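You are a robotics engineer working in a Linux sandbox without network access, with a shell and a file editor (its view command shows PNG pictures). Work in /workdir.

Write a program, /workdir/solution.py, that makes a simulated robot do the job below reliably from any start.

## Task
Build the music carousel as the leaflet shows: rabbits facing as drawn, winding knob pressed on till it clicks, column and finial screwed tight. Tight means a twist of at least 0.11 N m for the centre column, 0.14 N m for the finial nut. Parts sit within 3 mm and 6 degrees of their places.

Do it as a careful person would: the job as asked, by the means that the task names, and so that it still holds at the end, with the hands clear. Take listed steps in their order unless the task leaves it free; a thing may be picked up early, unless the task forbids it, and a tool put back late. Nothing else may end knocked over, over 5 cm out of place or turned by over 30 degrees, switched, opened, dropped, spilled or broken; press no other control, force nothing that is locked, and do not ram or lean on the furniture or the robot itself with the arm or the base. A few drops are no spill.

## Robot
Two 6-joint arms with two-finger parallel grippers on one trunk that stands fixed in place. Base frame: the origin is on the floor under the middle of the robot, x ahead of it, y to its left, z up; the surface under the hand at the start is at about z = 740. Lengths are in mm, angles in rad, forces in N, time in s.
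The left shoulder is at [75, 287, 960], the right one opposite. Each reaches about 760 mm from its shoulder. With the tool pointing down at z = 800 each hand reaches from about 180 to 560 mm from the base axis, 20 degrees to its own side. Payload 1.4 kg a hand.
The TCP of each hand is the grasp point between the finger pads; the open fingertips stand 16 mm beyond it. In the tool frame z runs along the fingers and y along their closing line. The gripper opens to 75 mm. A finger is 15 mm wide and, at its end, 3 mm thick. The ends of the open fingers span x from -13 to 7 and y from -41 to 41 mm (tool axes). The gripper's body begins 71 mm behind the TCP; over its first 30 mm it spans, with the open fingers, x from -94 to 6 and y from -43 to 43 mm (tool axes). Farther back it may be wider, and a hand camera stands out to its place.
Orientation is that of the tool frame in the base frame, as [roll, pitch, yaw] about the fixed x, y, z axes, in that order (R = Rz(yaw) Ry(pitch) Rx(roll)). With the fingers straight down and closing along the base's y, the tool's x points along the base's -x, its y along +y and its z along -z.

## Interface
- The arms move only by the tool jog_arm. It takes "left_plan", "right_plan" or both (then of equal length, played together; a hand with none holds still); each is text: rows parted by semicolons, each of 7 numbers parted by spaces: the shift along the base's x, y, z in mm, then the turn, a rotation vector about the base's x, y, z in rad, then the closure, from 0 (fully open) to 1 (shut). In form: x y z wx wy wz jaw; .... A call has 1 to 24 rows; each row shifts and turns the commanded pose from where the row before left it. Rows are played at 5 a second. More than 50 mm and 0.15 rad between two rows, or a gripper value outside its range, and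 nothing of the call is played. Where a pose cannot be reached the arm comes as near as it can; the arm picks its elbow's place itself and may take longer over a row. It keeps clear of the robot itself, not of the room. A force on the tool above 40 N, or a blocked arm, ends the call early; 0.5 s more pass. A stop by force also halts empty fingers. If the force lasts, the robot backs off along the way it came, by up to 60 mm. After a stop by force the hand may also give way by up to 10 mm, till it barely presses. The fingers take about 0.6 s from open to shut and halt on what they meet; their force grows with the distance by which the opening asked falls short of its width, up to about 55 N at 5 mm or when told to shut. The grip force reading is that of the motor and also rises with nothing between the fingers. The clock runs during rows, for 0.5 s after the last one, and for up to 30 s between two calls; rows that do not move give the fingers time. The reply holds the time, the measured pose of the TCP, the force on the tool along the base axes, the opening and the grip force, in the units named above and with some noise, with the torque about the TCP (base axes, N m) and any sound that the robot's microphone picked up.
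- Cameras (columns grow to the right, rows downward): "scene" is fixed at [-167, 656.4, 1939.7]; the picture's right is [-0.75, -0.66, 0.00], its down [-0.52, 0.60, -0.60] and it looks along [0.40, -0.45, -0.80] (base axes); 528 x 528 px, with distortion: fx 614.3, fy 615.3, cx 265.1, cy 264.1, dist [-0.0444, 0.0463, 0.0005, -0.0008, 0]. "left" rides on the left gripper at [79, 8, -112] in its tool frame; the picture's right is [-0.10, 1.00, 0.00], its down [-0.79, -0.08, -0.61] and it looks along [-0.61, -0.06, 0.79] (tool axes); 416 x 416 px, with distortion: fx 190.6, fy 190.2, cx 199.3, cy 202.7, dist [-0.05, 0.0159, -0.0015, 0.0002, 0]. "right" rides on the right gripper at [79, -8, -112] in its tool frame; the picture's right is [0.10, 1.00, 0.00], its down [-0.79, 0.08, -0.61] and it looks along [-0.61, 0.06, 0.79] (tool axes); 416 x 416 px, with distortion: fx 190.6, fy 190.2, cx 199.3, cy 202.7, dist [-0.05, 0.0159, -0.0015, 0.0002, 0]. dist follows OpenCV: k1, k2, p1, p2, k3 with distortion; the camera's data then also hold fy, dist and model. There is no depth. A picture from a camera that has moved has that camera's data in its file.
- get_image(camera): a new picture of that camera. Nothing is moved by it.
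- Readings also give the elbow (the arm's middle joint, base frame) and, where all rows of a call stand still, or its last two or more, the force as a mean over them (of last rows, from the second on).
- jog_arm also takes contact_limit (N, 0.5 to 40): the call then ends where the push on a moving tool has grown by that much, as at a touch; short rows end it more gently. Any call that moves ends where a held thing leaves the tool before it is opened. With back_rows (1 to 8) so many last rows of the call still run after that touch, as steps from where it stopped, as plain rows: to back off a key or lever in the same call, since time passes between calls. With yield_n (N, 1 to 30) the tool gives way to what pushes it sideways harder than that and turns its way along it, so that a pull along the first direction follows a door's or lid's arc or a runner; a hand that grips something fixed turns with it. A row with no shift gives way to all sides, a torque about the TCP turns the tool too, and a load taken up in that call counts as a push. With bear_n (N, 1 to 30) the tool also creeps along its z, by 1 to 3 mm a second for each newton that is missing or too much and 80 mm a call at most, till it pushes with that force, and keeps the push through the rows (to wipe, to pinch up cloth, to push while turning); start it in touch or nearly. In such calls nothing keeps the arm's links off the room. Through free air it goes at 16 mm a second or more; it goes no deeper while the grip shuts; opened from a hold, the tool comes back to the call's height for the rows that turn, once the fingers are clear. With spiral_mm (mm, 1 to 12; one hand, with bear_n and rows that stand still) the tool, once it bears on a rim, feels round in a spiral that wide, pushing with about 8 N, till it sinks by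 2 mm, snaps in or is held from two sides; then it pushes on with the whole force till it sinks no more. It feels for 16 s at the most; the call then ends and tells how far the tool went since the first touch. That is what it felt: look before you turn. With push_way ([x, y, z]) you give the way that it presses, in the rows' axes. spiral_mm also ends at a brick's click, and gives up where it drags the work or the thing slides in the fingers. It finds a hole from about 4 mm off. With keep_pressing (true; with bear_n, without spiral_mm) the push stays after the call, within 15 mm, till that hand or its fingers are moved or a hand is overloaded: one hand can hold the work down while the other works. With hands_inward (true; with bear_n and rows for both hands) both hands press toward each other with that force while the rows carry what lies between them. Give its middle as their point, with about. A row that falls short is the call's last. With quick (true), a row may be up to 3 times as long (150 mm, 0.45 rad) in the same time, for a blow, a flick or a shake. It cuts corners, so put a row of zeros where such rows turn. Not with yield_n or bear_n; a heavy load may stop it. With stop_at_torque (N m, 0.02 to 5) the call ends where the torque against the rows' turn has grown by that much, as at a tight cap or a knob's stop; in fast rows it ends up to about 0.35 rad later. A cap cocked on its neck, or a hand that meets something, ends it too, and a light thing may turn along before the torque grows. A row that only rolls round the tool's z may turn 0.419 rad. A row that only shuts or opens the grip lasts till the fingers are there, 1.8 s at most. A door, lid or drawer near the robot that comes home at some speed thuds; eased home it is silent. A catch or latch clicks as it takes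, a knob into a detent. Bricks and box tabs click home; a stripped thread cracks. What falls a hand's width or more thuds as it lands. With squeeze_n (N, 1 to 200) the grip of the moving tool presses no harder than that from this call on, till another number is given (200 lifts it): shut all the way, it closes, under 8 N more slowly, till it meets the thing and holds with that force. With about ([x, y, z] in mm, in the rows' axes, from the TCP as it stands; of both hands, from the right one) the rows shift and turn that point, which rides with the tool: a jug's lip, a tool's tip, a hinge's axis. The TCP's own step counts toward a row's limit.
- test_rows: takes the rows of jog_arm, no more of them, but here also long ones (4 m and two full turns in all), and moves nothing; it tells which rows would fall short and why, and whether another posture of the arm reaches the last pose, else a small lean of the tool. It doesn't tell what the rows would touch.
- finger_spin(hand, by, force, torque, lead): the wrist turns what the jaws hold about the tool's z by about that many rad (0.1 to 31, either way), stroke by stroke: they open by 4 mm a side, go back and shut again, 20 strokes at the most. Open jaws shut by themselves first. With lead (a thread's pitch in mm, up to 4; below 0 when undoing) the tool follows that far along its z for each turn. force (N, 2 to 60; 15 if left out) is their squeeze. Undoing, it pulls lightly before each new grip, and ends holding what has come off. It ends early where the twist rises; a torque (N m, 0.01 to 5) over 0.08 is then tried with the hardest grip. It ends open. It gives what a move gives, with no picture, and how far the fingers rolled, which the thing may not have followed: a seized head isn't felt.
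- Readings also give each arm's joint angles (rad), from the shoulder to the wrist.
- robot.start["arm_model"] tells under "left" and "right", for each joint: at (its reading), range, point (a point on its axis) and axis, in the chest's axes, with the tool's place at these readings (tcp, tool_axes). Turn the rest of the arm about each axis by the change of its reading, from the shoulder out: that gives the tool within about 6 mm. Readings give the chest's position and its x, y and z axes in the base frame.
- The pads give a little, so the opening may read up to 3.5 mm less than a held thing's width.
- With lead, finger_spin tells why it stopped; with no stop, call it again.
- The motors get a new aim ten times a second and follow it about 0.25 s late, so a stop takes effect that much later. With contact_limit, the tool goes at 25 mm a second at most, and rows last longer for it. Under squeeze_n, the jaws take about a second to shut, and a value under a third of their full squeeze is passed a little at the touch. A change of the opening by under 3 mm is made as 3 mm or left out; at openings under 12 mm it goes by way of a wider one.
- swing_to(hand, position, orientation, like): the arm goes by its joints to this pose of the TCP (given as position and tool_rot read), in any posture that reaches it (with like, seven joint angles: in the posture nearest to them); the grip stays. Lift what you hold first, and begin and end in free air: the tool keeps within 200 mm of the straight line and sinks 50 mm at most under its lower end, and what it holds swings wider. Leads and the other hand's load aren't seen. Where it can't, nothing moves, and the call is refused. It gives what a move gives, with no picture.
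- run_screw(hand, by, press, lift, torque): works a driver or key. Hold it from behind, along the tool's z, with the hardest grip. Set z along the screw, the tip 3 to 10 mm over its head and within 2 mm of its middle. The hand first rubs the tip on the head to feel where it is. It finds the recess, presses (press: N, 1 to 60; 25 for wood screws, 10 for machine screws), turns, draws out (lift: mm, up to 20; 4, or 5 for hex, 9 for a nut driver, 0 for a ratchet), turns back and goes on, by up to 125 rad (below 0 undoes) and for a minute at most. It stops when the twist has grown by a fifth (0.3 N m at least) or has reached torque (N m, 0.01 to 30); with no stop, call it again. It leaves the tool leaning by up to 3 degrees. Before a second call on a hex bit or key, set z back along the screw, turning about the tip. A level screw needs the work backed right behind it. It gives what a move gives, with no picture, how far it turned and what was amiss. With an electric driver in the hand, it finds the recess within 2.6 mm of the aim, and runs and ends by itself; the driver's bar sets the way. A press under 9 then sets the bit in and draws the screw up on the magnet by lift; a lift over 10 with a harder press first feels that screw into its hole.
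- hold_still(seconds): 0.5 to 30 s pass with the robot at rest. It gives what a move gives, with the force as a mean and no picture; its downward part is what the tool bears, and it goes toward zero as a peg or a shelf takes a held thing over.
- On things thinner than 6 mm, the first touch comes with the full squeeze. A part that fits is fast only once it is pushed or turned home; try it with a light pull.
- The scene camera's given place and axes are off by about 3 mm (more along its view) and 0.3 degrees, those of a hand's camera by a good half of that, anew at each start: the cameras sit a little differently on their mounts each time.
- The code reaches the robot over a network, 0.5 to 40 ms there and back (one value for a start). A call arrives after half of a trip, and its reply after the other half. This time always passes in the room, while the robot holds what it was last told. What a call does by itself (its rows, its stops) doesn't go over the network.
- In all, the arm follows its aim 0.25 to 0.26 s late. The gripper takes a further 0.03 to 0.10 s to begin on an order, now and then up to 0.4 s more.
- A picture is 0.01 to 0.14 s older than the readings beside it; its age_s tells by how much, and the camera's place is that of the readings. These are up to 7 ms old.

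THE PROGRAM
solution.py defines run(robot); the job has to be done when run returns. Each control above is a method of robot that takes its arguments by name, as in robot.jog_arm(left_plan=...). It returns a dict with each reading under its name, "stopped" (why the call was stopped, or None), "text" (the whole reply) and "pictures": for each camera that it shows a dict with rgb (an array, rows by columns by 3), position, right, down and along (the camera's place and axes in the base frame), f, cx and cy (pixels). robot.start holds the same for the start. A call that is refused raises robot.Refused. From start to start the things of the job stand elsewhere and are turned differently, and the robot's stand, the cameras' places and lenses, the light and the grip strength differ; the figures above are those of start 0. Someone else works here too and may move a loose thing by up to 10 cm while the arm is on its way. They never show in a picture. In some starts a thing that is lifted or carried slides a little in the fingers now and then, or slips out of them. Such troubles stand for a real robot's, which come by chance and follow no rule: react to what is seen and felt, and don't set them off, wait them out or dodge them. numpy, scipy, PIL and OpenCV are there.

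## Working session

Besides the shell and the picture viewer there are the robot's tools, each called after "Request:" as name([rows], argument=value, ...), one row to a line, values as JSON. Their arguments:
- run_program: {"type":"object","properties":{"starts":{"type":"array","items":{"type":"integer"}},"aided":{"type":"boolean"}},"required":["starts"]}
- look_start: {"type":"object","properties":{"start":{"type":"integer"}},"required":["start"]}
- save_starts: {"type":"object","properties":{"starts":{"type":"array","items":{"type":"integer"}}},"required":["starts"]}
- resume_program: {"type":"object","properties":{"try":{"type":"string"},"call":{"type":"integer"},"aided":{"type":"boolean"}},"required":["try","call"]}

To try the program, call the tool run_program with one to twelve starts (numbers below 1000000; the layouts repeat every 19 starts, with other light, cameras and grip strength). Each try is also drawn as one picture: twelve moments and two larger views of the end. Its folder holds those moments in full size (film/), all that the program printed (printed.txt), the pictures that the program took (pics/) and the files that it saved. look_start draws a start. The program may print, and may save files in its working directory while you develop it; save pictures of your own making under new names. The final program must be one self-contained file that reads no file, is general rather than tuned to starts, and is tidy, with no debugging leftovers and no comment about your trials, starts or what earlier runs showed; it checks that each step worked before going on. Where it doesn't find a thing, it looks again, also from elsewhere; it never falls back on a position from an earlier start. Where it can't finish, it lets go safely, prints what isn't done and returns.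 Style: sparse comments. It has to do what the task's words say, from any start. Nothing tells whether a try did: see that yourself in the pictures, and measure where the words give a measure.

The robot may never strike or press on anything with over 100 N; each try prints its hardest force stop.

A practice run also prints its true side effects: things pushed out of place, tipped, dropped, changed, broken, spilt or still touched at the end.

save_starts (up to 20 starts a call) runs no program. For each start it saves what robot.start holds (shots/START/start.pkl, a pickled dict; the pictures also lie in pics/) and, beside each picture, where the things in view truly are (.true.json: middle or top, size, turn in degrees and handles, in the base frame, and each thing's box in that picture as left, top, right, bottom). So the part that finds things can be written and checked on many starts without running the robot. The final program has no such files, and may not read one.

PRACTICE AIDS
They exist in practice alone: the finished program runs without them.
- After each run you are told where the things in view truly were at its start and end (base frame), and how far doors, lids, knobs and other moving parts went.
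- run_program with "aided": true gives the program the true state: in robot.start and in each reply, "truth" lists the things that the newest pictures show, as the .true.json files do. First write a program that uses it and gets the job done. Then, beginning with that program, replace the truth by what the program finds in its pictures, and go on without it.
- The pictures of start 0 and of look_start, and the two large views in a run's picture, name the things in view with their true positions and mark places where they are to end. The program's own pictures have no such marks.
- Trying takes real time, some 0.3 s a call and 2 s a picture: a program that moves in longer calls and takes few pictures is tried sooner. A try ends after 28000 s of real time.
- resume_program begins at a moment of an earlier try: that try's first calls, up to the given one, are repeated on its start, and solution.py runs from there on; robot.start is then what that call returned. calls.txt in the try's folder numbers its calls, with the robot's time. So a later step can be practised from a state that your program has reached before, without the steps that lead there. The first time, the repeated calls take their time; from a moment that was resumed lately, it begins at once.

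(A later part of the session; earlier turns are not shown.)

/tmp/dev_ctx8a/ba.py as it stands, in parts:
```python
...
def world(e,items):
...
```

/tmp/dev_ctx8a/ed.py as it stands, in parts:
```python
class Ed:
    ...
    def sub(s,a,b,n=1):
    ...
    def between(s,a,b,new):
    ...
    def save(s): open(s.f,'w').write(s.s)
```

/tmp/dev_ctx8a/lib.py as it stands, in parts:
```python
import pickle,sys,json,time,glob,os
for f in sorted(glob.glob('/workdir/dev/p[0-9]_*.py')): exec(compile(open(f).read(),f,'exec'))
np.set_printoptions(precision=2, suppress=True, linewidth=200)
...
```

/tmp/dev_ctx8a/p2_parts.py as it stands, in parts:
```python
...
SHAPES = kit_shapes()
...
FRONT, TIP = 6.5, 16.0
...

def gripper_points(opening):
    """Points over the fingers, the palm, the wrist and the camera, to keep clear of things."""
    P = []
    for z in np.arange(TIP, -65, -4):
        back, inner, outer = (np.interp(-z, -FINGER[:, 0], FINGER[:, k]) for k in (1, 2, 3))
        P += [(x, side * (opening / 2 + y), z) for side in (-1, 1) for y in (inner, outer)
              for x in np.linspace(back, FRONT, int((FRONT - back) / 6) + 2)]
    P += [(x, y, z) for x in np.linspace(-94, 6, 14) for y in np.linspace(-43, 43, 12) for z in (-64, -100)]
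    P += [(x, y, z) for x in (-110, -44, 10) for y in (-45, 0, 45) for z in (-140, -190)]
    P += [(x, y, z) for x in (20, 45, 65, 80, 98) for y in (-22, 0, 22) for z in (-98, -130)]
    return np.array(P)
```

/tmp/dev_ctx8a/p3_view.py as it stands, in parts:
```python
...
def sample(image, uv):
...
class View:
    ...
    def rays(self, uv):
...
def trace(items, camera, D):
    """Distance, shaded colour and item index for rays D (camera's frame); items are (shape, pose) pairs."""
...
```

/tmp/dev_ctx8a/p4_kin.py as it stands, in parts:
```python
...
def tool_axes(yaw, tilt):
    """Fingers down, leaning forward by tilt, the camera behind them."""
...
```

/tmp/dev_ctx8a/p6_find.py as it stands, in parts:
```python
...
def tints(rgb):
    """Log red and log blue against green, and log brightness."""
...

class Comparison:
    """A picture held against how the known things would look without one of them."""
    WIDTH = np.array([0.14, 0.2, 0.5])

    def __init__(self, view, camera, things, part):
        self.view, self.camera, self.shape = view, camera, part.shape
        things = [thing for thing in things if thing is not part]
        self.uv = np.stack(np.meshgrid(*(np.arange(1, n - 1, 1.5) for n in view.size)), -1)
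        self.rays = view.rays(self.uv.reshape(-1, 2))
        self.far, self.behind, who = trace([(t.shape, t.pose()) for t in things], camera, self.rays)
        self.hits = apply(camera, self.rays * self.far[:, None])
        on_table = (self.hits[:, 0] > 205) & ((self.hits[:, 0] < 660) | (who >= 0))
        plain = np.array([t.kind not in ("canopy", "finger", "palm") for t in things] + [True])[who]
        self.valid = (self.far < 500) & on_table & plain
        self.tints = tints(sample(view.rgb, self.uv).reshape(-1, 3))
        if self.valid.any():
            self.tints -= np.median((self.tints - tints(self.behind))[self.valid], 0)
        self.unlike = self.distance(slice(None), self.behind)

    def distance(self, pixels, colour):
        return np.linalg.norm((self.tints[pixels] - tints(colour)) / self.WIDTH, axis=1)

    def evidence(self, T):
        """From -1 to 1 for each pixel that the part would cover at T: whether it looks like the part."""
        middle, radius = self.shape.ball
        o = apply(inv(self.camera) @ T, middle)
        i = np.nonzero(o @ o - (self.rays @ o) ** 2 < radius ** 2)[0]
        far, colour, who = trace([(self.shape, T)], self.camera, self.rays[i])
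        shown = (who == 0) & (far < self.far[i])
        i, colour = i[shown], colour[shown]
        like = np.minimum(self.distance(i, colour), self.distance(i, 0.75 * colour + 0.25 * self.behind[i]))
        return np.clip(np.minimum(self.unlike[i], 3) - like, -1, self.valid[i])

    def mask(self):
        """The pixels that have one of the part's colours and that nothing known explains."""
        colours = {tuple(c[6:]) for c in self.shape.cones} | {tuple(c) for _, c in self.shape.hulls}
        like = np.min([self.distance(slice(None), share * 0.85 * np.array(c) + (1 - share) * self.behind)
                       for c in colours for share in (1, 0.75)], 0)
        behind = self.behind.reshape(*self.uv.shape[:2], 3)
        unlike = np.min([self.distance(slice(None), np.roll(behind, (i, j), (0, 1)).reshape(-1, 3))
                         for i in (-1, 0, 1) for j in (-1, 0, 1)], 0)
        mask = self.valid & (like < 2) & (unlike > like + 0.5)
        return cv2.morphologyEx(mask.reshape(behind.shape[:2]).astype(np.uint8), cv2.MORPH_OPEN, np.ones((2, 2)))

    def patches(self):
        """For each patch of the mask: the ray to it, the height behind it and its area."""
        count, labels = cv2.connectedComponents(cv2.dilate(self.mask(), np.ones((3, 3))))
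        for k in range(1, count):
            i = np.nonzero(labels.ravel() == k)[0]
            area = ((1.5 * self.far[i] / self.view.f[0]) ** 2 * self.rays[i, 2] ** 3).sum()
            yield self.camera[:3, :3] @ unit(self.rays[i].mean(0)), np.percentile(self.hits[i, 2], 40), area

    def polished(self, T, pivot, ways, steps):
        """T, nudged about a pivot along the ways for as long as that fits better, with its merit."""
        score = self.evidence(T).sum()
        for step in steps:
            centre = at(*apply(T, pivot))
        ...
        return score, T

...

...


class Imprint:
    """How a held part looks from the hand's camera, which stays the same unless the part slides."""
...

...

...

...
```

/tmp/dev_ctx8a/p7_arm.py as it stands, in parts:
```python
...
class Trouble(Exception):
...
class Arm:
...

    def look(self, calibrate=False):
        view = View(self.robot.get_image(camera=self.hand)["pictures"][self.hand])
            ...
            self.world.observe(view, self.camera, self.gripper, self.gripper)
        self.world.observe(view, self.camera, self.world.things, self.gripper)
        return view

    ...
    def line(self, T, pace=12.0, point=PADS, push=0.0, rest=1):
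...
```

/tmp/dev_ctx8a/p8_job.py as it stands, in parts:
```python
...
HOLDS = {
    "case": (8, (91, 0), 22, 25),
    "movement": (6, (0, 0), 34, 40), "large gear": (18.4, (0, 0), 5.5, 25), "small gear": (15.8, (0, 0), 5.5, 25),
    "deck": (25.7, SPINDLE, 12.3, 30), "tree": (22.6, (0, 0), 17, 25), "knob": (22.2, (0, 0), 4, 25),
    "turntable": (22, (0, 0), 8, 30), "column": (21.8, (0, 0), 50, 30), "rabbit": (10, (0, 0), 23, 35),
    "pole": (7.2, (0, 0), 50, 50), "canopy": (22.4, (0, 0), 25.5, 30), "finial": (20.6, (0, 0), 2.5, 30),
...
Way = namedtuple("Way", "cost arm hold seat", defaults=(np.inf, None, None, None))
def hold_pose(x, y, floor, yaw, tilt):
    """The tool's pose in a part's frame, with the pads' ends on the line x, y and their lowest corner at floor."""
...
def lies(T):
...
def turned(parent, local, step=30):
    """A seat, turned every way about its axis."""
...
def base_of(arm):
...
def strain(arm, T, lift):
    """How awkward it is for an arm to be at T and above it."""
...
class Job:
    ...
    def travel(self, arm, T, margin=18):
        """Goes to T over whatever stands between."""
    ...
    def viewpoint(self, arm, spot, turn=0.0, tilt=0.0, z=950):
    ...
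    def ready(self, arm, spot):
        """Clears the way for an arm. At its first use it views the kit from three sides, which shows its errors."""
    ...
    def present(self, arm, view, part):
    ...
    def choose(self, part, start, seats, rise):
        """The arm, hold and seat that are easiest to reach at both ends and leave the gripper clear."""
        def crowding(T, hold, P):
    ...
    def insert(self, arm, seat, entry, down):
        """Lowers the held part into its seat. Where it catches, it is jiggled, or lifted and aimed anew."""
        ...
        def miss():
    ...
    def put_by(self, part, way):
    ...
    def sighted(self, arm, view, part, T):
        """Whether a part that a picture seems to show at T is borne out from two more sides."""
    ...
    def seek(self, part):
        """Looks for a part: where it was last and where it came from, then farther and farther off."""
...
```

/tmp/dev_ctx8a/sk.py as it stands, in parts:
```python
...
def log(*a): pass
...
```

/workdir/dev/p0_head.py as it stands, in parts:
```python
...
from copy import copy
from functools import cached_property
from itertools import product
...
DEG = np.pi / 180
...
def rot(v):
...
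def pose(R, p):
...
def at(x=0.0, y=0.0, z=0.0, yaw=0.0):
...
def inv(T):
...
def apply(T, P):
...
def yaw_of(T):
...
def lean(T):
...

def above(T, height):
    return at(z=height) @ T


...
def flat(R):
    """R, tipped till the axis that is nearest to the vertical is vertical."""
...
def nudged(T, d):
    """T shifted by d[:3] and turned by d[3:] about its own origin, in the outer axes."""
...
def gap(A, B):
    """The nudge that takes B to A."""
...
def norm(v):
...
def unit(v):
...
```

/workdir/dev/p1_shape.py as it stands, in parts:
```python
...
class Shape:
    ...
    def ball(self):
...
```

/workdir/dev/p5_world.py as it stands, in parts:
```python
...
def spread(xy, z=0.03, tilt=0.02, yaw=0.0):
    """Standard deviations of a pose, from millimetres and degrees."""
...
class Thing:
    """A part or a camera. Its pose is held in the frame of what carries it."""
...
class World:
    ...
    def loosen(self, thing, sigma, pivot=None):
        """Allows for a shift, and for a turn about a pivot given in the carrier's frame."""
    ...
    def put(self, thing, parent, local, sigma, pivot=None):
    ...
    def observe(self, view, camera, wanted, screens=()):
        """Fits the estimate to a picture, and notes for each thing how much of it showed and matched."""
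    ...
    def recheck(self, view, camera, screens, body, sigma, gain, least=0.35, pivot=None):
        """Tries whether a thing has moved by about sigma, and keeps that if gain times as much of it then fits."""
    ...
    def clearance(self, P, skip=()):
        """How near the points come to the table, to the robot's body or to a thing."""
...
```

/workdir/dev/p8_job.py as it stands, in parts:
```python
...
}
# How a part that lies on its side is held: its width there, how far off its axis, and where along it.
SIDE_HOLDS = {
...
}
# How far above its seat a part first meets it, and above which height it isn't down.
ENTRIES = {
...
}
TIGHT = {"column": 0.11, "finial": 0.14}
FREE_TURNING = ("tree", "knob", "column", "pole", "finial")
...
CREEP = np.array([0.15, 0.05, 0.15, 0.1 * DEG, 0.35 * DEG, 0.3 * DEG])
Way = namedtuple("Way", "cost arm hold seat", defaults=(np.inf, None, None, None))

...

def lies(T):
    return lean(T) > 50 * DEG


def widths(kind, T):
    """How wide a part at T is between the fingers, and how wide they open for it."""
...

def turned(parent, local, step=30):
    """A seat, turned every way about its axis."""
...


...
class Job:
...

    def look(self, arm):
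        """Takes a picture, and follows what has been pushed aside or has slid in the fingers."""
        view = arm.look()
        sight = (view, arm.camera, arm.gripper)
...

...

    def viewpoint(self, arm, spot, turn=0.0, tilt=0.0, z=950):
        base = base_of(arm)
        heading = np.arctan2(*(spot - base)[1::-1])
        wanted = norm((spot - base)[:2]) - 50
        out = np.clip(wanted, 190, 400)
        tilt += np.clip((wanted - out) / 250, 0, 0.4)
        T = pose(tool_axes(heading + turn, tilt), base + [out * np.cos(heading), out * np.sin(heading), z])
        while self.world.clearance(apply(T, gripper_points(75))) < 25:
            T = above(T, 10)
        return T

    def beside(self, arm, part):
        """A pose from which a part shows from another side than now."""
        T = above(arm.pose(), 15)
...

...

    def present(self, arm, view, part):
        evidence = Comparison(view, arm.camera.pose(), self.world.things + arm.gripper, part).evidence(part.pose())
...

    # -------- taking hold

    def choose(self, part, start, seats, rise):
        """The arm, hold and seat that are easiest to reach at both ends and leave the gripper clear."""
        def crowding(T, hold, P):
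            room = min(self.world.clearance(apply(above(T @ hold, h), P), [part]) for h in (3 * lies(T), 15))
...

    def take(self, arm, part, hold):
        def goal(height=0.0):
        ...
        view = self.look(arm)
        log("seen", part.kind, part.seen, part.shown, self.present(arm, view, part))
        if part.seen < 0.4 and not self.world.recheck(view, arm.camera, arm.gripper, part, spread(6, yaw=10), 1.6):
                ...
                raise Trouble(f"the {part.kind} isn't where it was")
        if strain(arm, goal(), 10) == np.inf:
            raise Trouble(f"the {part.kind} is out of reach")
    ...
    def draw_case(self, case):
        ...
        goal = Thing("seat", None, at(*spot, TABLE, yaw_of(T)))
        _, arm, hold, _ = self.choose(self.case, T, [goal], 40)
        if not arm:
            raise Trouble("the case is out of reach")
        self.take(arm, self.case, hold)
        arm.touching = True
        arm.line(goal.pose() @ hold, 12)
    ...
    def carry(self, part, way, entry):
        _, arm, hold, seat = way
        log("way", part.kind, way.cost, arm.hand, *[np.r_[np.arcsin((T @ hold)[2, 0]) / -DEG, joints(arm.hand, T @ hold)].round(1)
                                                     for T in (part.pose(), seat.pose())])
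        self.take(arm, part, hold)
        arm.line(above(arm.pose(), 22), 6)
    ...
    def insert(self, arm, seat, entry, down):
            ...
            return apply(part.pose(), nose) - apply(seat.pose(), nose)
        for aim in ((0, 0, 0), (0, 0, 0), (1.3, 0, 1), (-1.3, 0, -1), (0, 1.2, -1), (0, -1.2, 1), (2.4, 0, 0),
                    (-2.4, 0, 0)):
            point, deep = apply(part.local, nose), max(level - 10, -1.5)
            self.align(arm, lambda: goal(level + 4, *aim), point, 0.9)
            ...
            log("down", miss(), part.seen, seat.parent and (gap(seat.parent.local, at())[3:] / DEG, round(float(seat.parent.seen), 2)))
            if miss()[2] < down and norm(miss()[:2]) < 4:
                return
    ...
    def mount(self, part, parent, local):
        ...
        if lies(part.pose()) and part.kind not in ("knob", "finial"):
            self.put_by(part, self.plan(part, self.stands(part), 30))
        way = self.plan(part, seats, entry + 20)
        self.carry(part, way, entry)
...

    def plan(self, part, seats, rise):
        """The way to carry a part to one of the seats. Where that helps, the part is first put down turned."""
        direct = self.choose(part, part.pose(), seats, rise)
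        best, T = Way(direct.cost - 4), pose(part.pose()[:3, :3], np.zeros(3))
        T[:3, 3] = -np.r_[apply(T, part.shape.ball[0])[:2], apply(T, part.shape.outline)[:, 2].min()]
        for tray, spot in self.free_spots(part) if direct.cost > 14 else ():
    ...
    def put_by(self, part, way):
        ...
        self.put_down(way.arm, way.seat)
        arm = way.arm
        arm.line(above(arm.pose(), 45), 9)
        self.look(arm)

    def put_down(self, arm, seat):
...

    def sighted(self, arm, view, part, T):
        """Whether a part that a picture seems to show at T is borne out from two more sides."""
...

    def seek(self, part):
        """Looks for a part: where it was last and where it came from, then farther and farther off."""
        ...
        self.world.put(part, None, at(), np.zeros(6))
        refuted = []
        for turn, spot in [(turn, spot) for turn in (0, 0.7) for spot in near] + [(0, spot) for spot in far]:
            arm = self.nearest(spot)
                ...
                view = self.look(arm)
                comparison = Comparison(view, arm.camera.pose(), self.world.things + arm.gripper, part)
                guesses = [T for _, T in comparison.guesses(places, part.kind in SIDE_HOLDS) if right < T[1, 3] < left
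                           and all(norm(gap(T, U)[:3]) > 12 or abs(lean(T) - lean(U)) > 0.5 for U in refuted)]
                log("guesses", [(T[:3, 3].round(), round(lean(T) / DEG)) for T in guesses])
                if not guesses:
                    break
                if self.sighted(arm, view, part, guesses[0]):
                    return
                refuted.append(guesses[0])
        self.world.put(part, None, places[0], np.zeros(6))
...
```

```bash
cd /workdir && python - <<'E'
import sys; sys.path.insert(0,'/workdir/dev')
from ed import Ed
e=Ed('p6_find.py')
e.between('class Comparison:','class Imprint:','''class Comparison:
    """A hand camera's picture held against how the known things would look without one of them."""
    WIDTH = np.array([0.14, 0.2, 0.5])

    def __init__(self, view, arm, part):
        self.view, self.camera, self.shape = view, arm.camera.pose(), part.shape
        self.eye, *self.screens = (Thing(t.kind, None, t.pose(), t.shape) for t in (arm.camera, *arm.gripper))
        things = [thing for thing in arm.world.things if thing is not part] + self.screens
        self.uv = np.stack(np.meshgrid(*(np.arange(1, n - 1, 1.5) for n in view.size)), -1)
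        self.rays = view.rays(self.uv.reshape(-1, 2))
        self.far, self.behind, who = trace([(t.shape, t.pose()) for t in things], self.camera, self.rays)
        self.hits = apply(self.camera, self.rays * self.far[:, None])
        on_table = (self.hits[:, 0] > 205) & ((self.hits[:, 0] < 660) | (who >= 0))
        plain = np.array([t.kind not in ("canopy", "finger", "palm") for t in things] + [True])[who]
        self.valid = (self.far < 500) & on_table & plain
        rgb = sample(view.rgb, self.uv).reshape(-1, 3)
        self.tints, self.glare = tints(rgb), rgb[:, :2].min(1) > 240
        if self.valid.any():
            self.tints -= np.median((self.tints - tints(self.behind))[self.valid], 0)
        self.unlike = self.distance(slice(None), self.behind)

    def distance(self, pixels, colour):
        return np.linalg.norm((self.tints[pixels] - tints(colour)) / self.WIDTH, axis=1)

    def evidence(self, T):
        """From -1 to 1 for each pixel that the part would cover at T: whether it looks like the part."""
        middle, radius = self.shape.ball
        o = apply(inv(self.camera) @ T, middle)
        i = np.nonzero(o @ o - (self.rays @ o) ** 2 < radius ** 2)[0]
        far, colour, who = trace([(self.shape, T)], self.camera, self.rays[i])
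        shown = (who == 0) & (far < self.far[i]) & ~self.glare[i]
        i, colour = i[shown], colour[shown]
        like = np.minimum(self.distance(i, colour), self.distance(i, 0.75 * colour + 0.25 * self.behind[i]))
        return np.clip(np.minimum(self.unlike[i], 3) - like, -1, self.valid[i])

    def presence(self, T):
        evidence = self.evidence(T)
        return evidence.mean() if len(evidence) > 8 else 0.0

    def mask(self):
        """The pixels that have one of the part's colours and that nothing known explains."""
        colours = {tuple(c[6:]) for c in self.shape.cones} | {tuple(c) for _, c in self.shape.hulls}
        like = np.min([self.distance(slice(None), share * 0.85 * np.array(c) + (1 - share) * self.behind)
                       for c in colours for share in (1, 0.75)], 0)
        behind = self.behind.reshape(*self.uv.shape[:2], 3)
        unlike = np.min([self.distance(slice(None), np.roll(behind, (i, j), (0, 1)).reshape(-1, 3))
                         for i in (-1, 0, 1) for j in (-1, 0, 1)], 0)
        mask = self.valid & (like < 2) & (unlike > like + 0.5)
        return cv2.morphologyEx(mask.reshape(behind.shape[:2]).astype(np.uint8), cv2.MORPH_OPEN, np.ones((2, 2)))

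    def patches(self):
        """For each patch of the mask: the ray to it, the height behind it and its area."""
        count, labels = cv2.connectedComponents(cv2.dilate(self.mask(), np.ones((3, 3))))
        for k in range(1, count):
            i = np.nonzero(labels.ravel() == k)[0]
            area = ((1.5 * self.far[i] / self.view.f[0]) ** 2 * self.rays[i, 2] ** 3).sum()
            yield self.camera[:3, :3] @ unit(self.rays[i].mean(0)), np.percentile(self.hits[i, 2], 40), area

    def resting(self, ray, floor, heading, tip):
        """The poses, with the part tipped by an angle, in which it best explains a patch."""
        eye, (middle, radius) = self.camera[:3, 3], self.shape.ball
        guesses = []
        for yaw in np.arange(0, 360, 15) * DEG:
            R = rot([0, 0, heading + yaw]) @ rot([tip, 0, 0])
            centre = eye + ray * (floor - ((self.shape.outline - middle) @ R[2]).min() - eye[2]) / ray[2]
            T = pose(R, centre - R @ middle)
            guesses.append((self.evidence(T).sum() * (1 if tip else 1 + 0.05 * np.cos(yaw)), T))
        ways = np.diag([radius, radius, 0, 0, 0, 1])[[0, 1, 5]]
        return [polished([self], T, middle, ways, (0.3, 0.15, 0.15, 0.07, 0.04))
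                for _, T in sorted(guesses, key=lambda g: -g[0])[:3 if tip else 2]]

    def guesses(self, places, topples):
        """Where the picture may show the part, the likeliest first: near one of the places, or on a patch."""
        ways = np.diag([15, 15, 0, 1, 1, 0])[[0, 1, 3, 4]]
        found = [polished([self], T, np.zeros(3), ways, (0.15, 0.1, 0.05, 0.03)) for T in places]
        for ray, floor, _ in sorted(self.patches(), key=lambda patch: -patch[2])[:3]:
            for tip in (0, np.pi / 2, -np.pi / 2) if topples else (0,):
                found += self.resting(ray, floor, yaw_of(places[0]), tip)
        return sorted((T for T in found if merit([self], T) > 8 and self.presence(T) > 0.25),
                      key=lambda T: -merit([self], T))


def merit(comparisons, T):
    return sum(comparison.evidence(T).sum() for comparison in comparisons)


def polished(comparisons, T, pivot, ways, steps):
    """T, nudged about a pivot along the ways for as long as that fits the pictures better."""
    for step in steps:
        centre = at(*apply(T, pivot))
        tries = [centre @ nudged(at(), sign * step * way) @ inv(centre) @ T for way in ways for sign in (-1, 1)]
        T = max([T] + tries, key=lambda U: merit(comparisons, U))
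    return T


def alike(A, B, middle, within):
    """Whether two poses put a part in about the same place, pointing the same way."""
    return norm(apply(A, middle) - apply(B, middle)) < within and norm(gap(A, B)[3:]) < within / 20


def identify(world, part, comparisons, guesses):
    """Of the guesses, the pose that fits several pictures best, or None if the pictures don't bear it out."""
    (middle, radius), tried, results = part.shape.ball, [], []
    for T in sorted(guesses, key=lambda T: -merit(comparisons, T)):
        if any(alike(T, U, middle, 10) for U in tried) or sum(lies(U) == lies(T) for U in tried) > 2 + 2 * lies(T):
            continue
        tried.append(T)
        T = polished(comparisons, T, middle, np.diag([radius, radius, radius, 1, 1, 1]), (0.15, 0.1, 0.1, 0.05, 0.05))
        for width in (1, 0.5):
            world.put(part, None, T, width * spread(2.5, 2.5, 4, 5), apply(T, middle))
            fits = []
            for c in comparisons:
                world.observe(c.view, c.eye, [part], c.screens)
                fits.append((part.shown, part.seen))
            T = part.pose()
        scores = [min(seen, 0.7) + c.presence(T) for c, (shown, seen) in zip(comparisons, fits) if shown > 8]
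        worth = merit(comparisons, T) + sum(3 * shown * (seen - 0.4) for shown, seen in fits)
        log("  guess", apply(T, middle).round(), round(lean(T) / DEG), round(yaw_of(T) / DEG), merit(comparisons, T), worth, np.array(scores))
        if len(scores) > 1 and sorted(scores)[-2] > 0.6 and np.mean(scores) > 0.7:
            results.append((worth * (1 if lies(T) else 1.1), T))
    return max(results, key=lambda result: result[0], default=(0, None))[1]


''')
e.save()
e=Ed('p0_head.py')
e.sub('''def above(T''','''def lies(T):
    return lean(T) > 50 * DEG


def above(T''')
e.save()
e=Ed('p8_job.py')
e.between('# How a part that lies on its side is held','# How far above its seat','''# How a part that lies on its side is held, best first: its width there, how far off its axis, and how far along it.
SIDE_HOLDS = {
    "movement": [(6, 0, z) for z in (45, 36)], "tree": [(22.6, 0, z) for z in (27, 22, 32)], "knob": [(22.2, 0, 9)],
    "rabbit": [(8.5, 6, 40), (8.5, 6, 42), (8.5, 6, 44), (24.2, 0, 5)], "finial": [(20.6, 0, 6)],
    "column": [(21.8, 0, z) for z in (58, 66, 44, 28, 10)], "pole": [(7.2, 0, z) for z in (54, 61, 44, 33, 20, 8)],
}
''')
e.sub('''"cost arm hold seat", defaults=(np.inf, None, None, None))''','''"cost arm hold width seat", defaults=(np.inf, None, None, None, None))''')
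e.between('def lies(T):','def turned(parent','''def opening_for(T, width):
    return width + (9 if lies(T) else 14)


def side_holds(kind, T):
    heading, lowest = np.arctan2(T[1, 2], T[0, 2]), apply(T, SHAPES[kind].outline)[:, 2].min()
    for rank, (width, aside, place) in enumerate(SIDE_HOLDS[kind]):
        x, y, z = apply(T, [aside, 0, place])
        rolls = (0, -14, 14) if width > 20 and kind != "rabbit" else (0,)
        for roll, yaw, tilt in product(rolls, (0, np.pi), (-38, -32, -15, 0, 14, 25, 34)):
            hold = (inv(T) @ at(x, y, z, heading) @ pose(rot([roll * DEG, 0, 0]), np.zeros(3))
                    @ hold_pose(0, 0, -min(z - lowest - 1, 7 - abs(roll) / 5), yaw, tilt * DEG))
            P = apply(hold, gripper_points(width + 4))
            covered = kind != "rabbit" or ((np.abs(P[:, 1]) < 3) & (P[:, 2] < 38)).any()
            if covered and SHAPES[kind].distance(P).min() > 0:
                yield hold, width, (tilt / 30) ** 2 + (roll / 8) ** 2 + rank / 2


def holds_for(kind, T):
    """The ways to hold a part that is at T: the tool's pose on it, the width between the fingers and a cost."""
    width, (x, y), floor, _ = HOLDS[kind]
    if kind == "case":
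        return [(hold_pose(side * x, y, floor, np.pi / 2, tilt * DEG), width, (tilt / 15) ** 2 + (y / 50) ** 2)
                for side in (-1, 1) for y in (-40, -20, 0) for tilt in (0, 10, 20, 30)]
    if lies(T):
        return list(side_holds(kind, T))
    yaws, shifts = ((0, 180), (0, -5, 5)) if kind == "rabbit" else (range(0, 360, 15), (0,))
    return [(hold_pose(x + shift, y, floor, yaw * DEG, tilt * DEG), width, (tilt / 14) ** 2 + (shift / 8) ** 2)
            for yaw in yaws for shift in shifts for tilt in range(-28, 43, 7)]


''')
e.between('    def viewpoint(self','    def beside','''    def viewpoint(self, arm, spot, turn=0.0, tilt=0.0, z=950):
        """A pose from which a spot shows between the fingers, from a side that is turned off the arm's way."""
        base = base_of(arm)
        heading = np.arctan2(*(spot - base)[1::-1]) + turn
        way = (spot - base)[:2] - 50 * np.array([np.cos(heading), np.sin(heading)])
        out = np.clip(norm(way), 190, 400)
        tilt += np.clip((norm(way) - out) / 250, 0, 0.4)
        T = pose(tool_axes(heading, tilt), base + [*(out * unit(way)), z])
        while self.world.clearance(apply(T, gripper_points(75))) < 25:
            T = above(T, 10)
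        return T

''')
e.between('    def present(self','    # -------- taking hold','')
e.between('        def crowding(T','    def take(self','''        def crowding(T, hold, opening):
            P = gripper_points(opening)
            room = min(self.world.clearance(apply(above(T @ hold, h), P), [part]) for h in (3 * lies(T), 15))
            return 3 * max(4 - room, 0) + 0.05 * max(12 - room, 0) if room > 0.5 else np.inf

        def hidden(way):
            T = way.seat.pose()
            sight = np.linspace(T[:3, 3], (T @ way.hold @ way.arm.mount)[:3, 3], 25) + [0, 0, 12]
            return part.kind == "pole" and self.world.clearance(sight, [part, way.seat.parent]) < 6
        best = Way()
        firsts = [Way(cost + strain(arm, start @ hold, 25 if lies(start) else 60), arm, hold, width)
                  for hold, width, cost in holds_for(part.kind, start) for arm in self.arms]
        for cost, arm, hold, width, _ in sorted(firsts, key=lambda way: way.cost):
            if cost >= best.cost:
                break
            ways = [Way(cost + 1.5 * strain(arm, seat.pose() @ hold, rise), arm, hold, width, seat) for seat in seats]
            ways = sorted((way for way in ways if way.cost < best.cost), key=lambda way: way.cost)
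            tight = crowding(start, hold, opening_for(start, width)) if ways else 0
            for way in ways:
                if way.cost + tight < best.cost:
                    total = way.cost + max(tight, crowding(way.seat.pose(), hold, width + 6)) + 2 * hidden(way)
                    best = way._replace(cost=total) if total < best.cost else best
        return best

''')
e.between('    def take(self','        if strain(arm, goal(), 10)','''    def confirm(self, arm, part):
        """Checks that a part is where it's expected. It, or its tray, may have been pushed a little."""
        self.world.loosen(part, spread(1, yaw=1))
        view = self.look(arm)
        sight = (view, arm.camera, arm.gripper)
        log("seen", part.kind, part.seen, part.shown, Comparison(view, arm, part).presence(part.pose()))
        if part.seen < 0.4 and part.parent in self.bodies:
            self.world.recheck(*sight, part.parent, spread(8, yaw=3), 1.25)
        if part.seen < 0.4 and not self.world.recheck(*sight, part, spread(6, yaw=10), 1.6):
            if Comparison(view, arm, part).presence(part.pose()) < (0.3 if part.seen < 0.15 else 0):
                raise Trouble(f"the {part.kind} isn't where it was")

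    def take(self, part, way):
        _, arm, hold, width, _ = way

        def goal(height=0.0):
            return above(part.pose() @ hold, height)
        outline = apply(part.pose(), part.shape.outline) - goal()[:3, 3]
        clear = outline[np.hypot(*outline.T[:2]) < 50, 2].max() + TIP
        self.ready(arm, part.pose()[:3, 3])
        arm.jaw = 1 - opening_for(part.pose(), width) / 75
        self.travel(arm, goal(clear + 30))
        self.confirm(arm, part)
''')
e.sub('''        _, arm, hold, _ = self.choose(self.case, T, [goal], 40)
        if not arm:
            raise Trouble("the case is out of reach")
        self.take(arm, self.case, hold)
''','''        way = self.choose(self.case, T, [goal], 40)
        arm, hold = way.arm, way.hold
        if not arm:
            raise Trouble("the case is out of reach")
        self.take(self.case, way)
''')
e.sub("        _, arm, hold, seat = way\n        log(\"way\"","        _, arm, hold, _, seat = way\n        log(\"way\"")
e.sub("self.take(arm, part, hold)","self.take(part, way)")
e.sub('''        for aim in ((0, 0, 0), (0, 0, 0), (1.3, 0, 1), (-1.3, 0, -1), (0, 1.2, -1), (0, -1.2, 1), (2.4, 0, 0),
                    (-2.4, 0, 0)):
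''','''        for tries, aim in enumerate(AIMS):
''')
e.sub("if miss()[2] < down and norm(miss()[:2]) < 4:","if miss()[2] < down + min(0.4 * tries, 1.2) and norm(miss()[:2]) < 4:")
e.sub('''TIGHT = {''','''# Where a part is aimed, try after try: ahead, to the left and turned.
AIMS = ((0, 0, 0), (0, 0, 0), (1.3, 0, 1), (-1.3, 0, -1), (0, 1.2, -1), (0, -1.2, 1), (2.4, 0, 0), (-2.4, 0, 0))
TIGHT = {''')
e.sub('self.present(arm, view, part)','Comparison(view, arm, part).presence(part.pose())',4)
e.sub('''            self.put_by(part, self.plan(part, self.stands(part), 30))
''','''            self.stand_up(part)
''')
e.sub('''    def plan(self''','''    def stand_up(self, part):
        stands = self.stands(part)
        if part.kind == "pole":
            ends = [part.pose(), part.pose() @ pose(rot([np.pi, 0, 0]), 2 * part.shape.ball[0])]
            T = min(ends, key=lambda T: self.choose(part, T, stands, 30).cost)
            self.world.put(part, None, T, spread(1.5, 1, 1, 2), apply(T, part.shape.ball[0]))
        self.put_by(part, self.plan(part, stands, 30))

    def plan(self''')
e.sub("pose(part.pose()[:3, :3], np.zeros(3))\n","pose(flat(part.pose()[:3, :3]), np.zeros(3))\n")
e.sub('''        arm = way.arm
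        arm.line(above(arm.pose(), 45), 9)
        self.look(arm)
''','''        way.arm.line(above(way.arm.pose(), 45), 9)
        if not self.sighted(way.arm, part, [part.pose()]):
            raise Trouble(f"the {part.kind} hasn't stayed where it was put")
''')
e.between('    def sighted(self','    def seek(self','''    def sighted(self, arm, part, guesses):
        """Views the place of the first guess from three sides, and tells whether the part was found there."""
        was, middle, comparisons = part.pose(), part.shape.ball[0], []
        spot, arm.jaw = apply(guesses[0], middle), 0.0
        self.world.put(part, None, guesses[0], spread(10, 10, 20, 20))
        for turn in (0.85, 0, -0.85):
            self.travel(arm, self.viewpoint(arm, spot, turn, 0, spot[2] + 60))
            comparisons.append(Comparison(self.look(arm, part), arm, part))
        guesses = guesses + [T for c in comparisons for T in c.guesses(guesses[:1], part.kind in SIDE_HOLDS)]
        T = identify(self.world, part, comparisons, [T for T in guesses if norm(apply(T, middle) - spot) < 45])
        log("sighted", part.kind, T is not None and (apply(T, middle), lean(T) / DEG))
        if T is None:
            self.world.put(part, None, was, np.zeros(6))
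        else:
            self.world.put(part, None, T, spread(1, 0.7, 1, 2), apply(T, middle))
        return T is not None

''')
e.sub('''                comparison = Comparison(view, arm.camera.pose(), self.world.things + arm.gripper, part)
                guesses = [T for _, T in comparison.guesses(places, part.kind in SIDE_HOLDS) if right < T[1, 3] < left
                           and all(norm(gap(T, U)[:3]) > 12 or abs(lean(T) - lean(U)) > 0.5 for U in refuted)]
                log("guesses", [(T[:3, 3].round(), round(lean(T) / DEG)) for T in guesses])
''','''                guesses = [T for T in Comparison(view, arm, part).guesses(places, part.kind in SIDE_HOLDS)
                           if right < T[1, 3] < left and all(norm(apply(T, middle) - p) > 25 for p in refuted)]
                log("guesses", [(apply(T, middle).round(), round(lean(T) / DEG)) for T in guesses[:3]])
''')
e.sub('''                if self.sighted(arm, view, part, guesses[0]):
                    return
                refuted.append(guesses[0])''','''                if self.sighted(arm, part, guesses):
                    return
                refuted.append(apply(guesses[0], middle))''')
e.sub("        refuted = []\n","        middle, refuted = part.shape.ball[0], []\n")
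e.sub('''    def look(self, arm):
        """Takes a picture, and follows what has been pushed aside or has slid in the fingers."""
        view = arm.look()''','''    def look(self, arm, ignored=None):
        """Takes a picture, and follows what has been pushed aside or has slid in the fingers."""
        view = arm.look(ignored=ignored)''')
e.save()
e=Ed('p7_arm.py')
e.sub("def look(self, calibrate=False):","def look(self, calibrate=False, ignored=None):")
e.sub("self.world.observe(view, self.camera, self.world.things, self.gripper)","self.world.observe(view, self.camera, [t for t in self.world.things if t is not ignored], self.gripper)")
e.save()
e=Ed('p2_parts.py')
e.sub("def gripper_points(opening):","@lru_cache(64)\ndef gripper_points(opening):")
e.save()
e=Ed('p0_head.py')
e.sub("import cached_property","import cached_property, lru_cache")
e.save()
E
grep -n "present(" dev/p*.py; python dev/build.py && cat dev/lib.py && cat dev/sk.py | head -30
```

```text
dev/p8_job.py:251:    def present(self, arm, view, part):
dev/p8_job.py:293:        log("seen", part.kind, part.seen, part.shown, self.present(arm, view, part))
dev/p8_job.py:295:            if self.present(arm, view, part) < (0.3 if part.seen < 0.15 else 0):
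dev/p8_job.py:445:            log("aside", part.seen, part.shown, self.present(arm, view, part))
dev/p8_job.py:451:        log("placed", part.kind, off * [1, 1, 1, 57, 57, 57], part.seen, part.shown, self.present(arm, view, part))
dev/p8_job.py:452:        if part.seen < 0.4 and part.seen + self.present(arm, view, part) < 0.4:
dev/p8_job.py:630:                self.present(arm, view, part))
dev/p8_job.py:632:                scores.append(min(part.seen, 0.7) + self.present(arm, view, part))
import pickle,sys,json,time,glob,os
for f in sorted(glob.glob('/workdir/dev/p[0-9]_*.py')): exec(compile(open(f).read(),f,'exec'))
np.set_printoptions(precision=2, suppress=True, linewidth=200)
exec(open('/workdir/dev/lib0.py').read().split('linewidth=200)')[1])
def truth(s):
    th={}
    for f in glob.glob(f'/workdir/shots/{s}/pics/*.true.json'):
        for t in json.load(open(f))['things']: th.setdefault(t['name'],t)
    return th
# sk.py RUN kind n n ... : what the search makes of pictures in which the part is hidden in the model
__name__='x'
exec(open('/workdir/dev/show.py').read())
def log(*a): pass
d=rundir(sys.argv[1]); kind=sys.argv[2]; want=[int(x) for x in sys.argv[3:]]
calls={c[0]:c for c in stream(d+'/calls.pkl') if c[0] in want}; obs={o[0]:o for o in list(stream(d+'/obs.pkl'))[::-1] if o[0] in want}; want=[n for n in want if n in obs and any(k==kind and T[2,3]<100 for k,T,_,_ in obs[n][4]['things'])]; ims=[]
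for n in want:
    _,hand,before,cam,st,dt=obs[n]; v=View(picture(calls[n][3]['pictures'][hand]))
    things=[Thing(k,None,T) for k,T,_,_ in st['things']]+[Thing('finger',None,T,s) for s,T in gripper(hand,st['arms'][hand])]
    part=[t for t in things if t.kind==kind and t.local[2,3]<100][0]
    t0=time.time(); C=Comparison(v,cam,things,part)
    print(n,'patches',[(round(f),round(a)) for r,f,a in sorted(C.patches(),key=lambda p:-p[2])][:8])
    for score,T in C.guesses([at(400,0,0)],kind in SIDE_HOLDS)[:4]:
        print('    %.0f'%score,apply(T,part.shape.ball[0]).round(),'lean %.0f'%(lean(T)/DEG),'n',len(C.evidence(T)),'mean %.2f'%C.evidence(T).mean())
    print('    %.1fs'%(time.time()-t0))
    a=cv2.resize(v.rgb[...,::-1].astype(np.uint8),None,fx=1.2,fy=1.2); m=cv2.resize(C.mask(),a.shape[1::-1],interpolation=0)
    a[(cv2.dilate(m,np.ones((3,3)))>m)]=(0,0,255); ims.append(a[::-1,::-1].copy())
cv2.imwrite('/workdir/v/a.png',tile(ims,4))Traceback (most recent call last):
  File "<stdin>", line 260, in <module>
  File "/workdir/dev/ed.py", line 4, in sub
    assert s.s.count(a)==n,(a,s.s.count(a)); s.s=s.s.replace(a,b); return s
           ^^^^^^^^^^^^^^^
AssertionError: ('self.present(arm, view, part)', 5)
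```

```bash
ls -t /tmp/bash_jobs.*/ | head -3; d=$(ls -dt /tmp/bash_jobs.*/* | sed -n 2p); ls $d
```

```text
727294436536
dev
pics
runs
shots
solution.py
start0
sv
v
```

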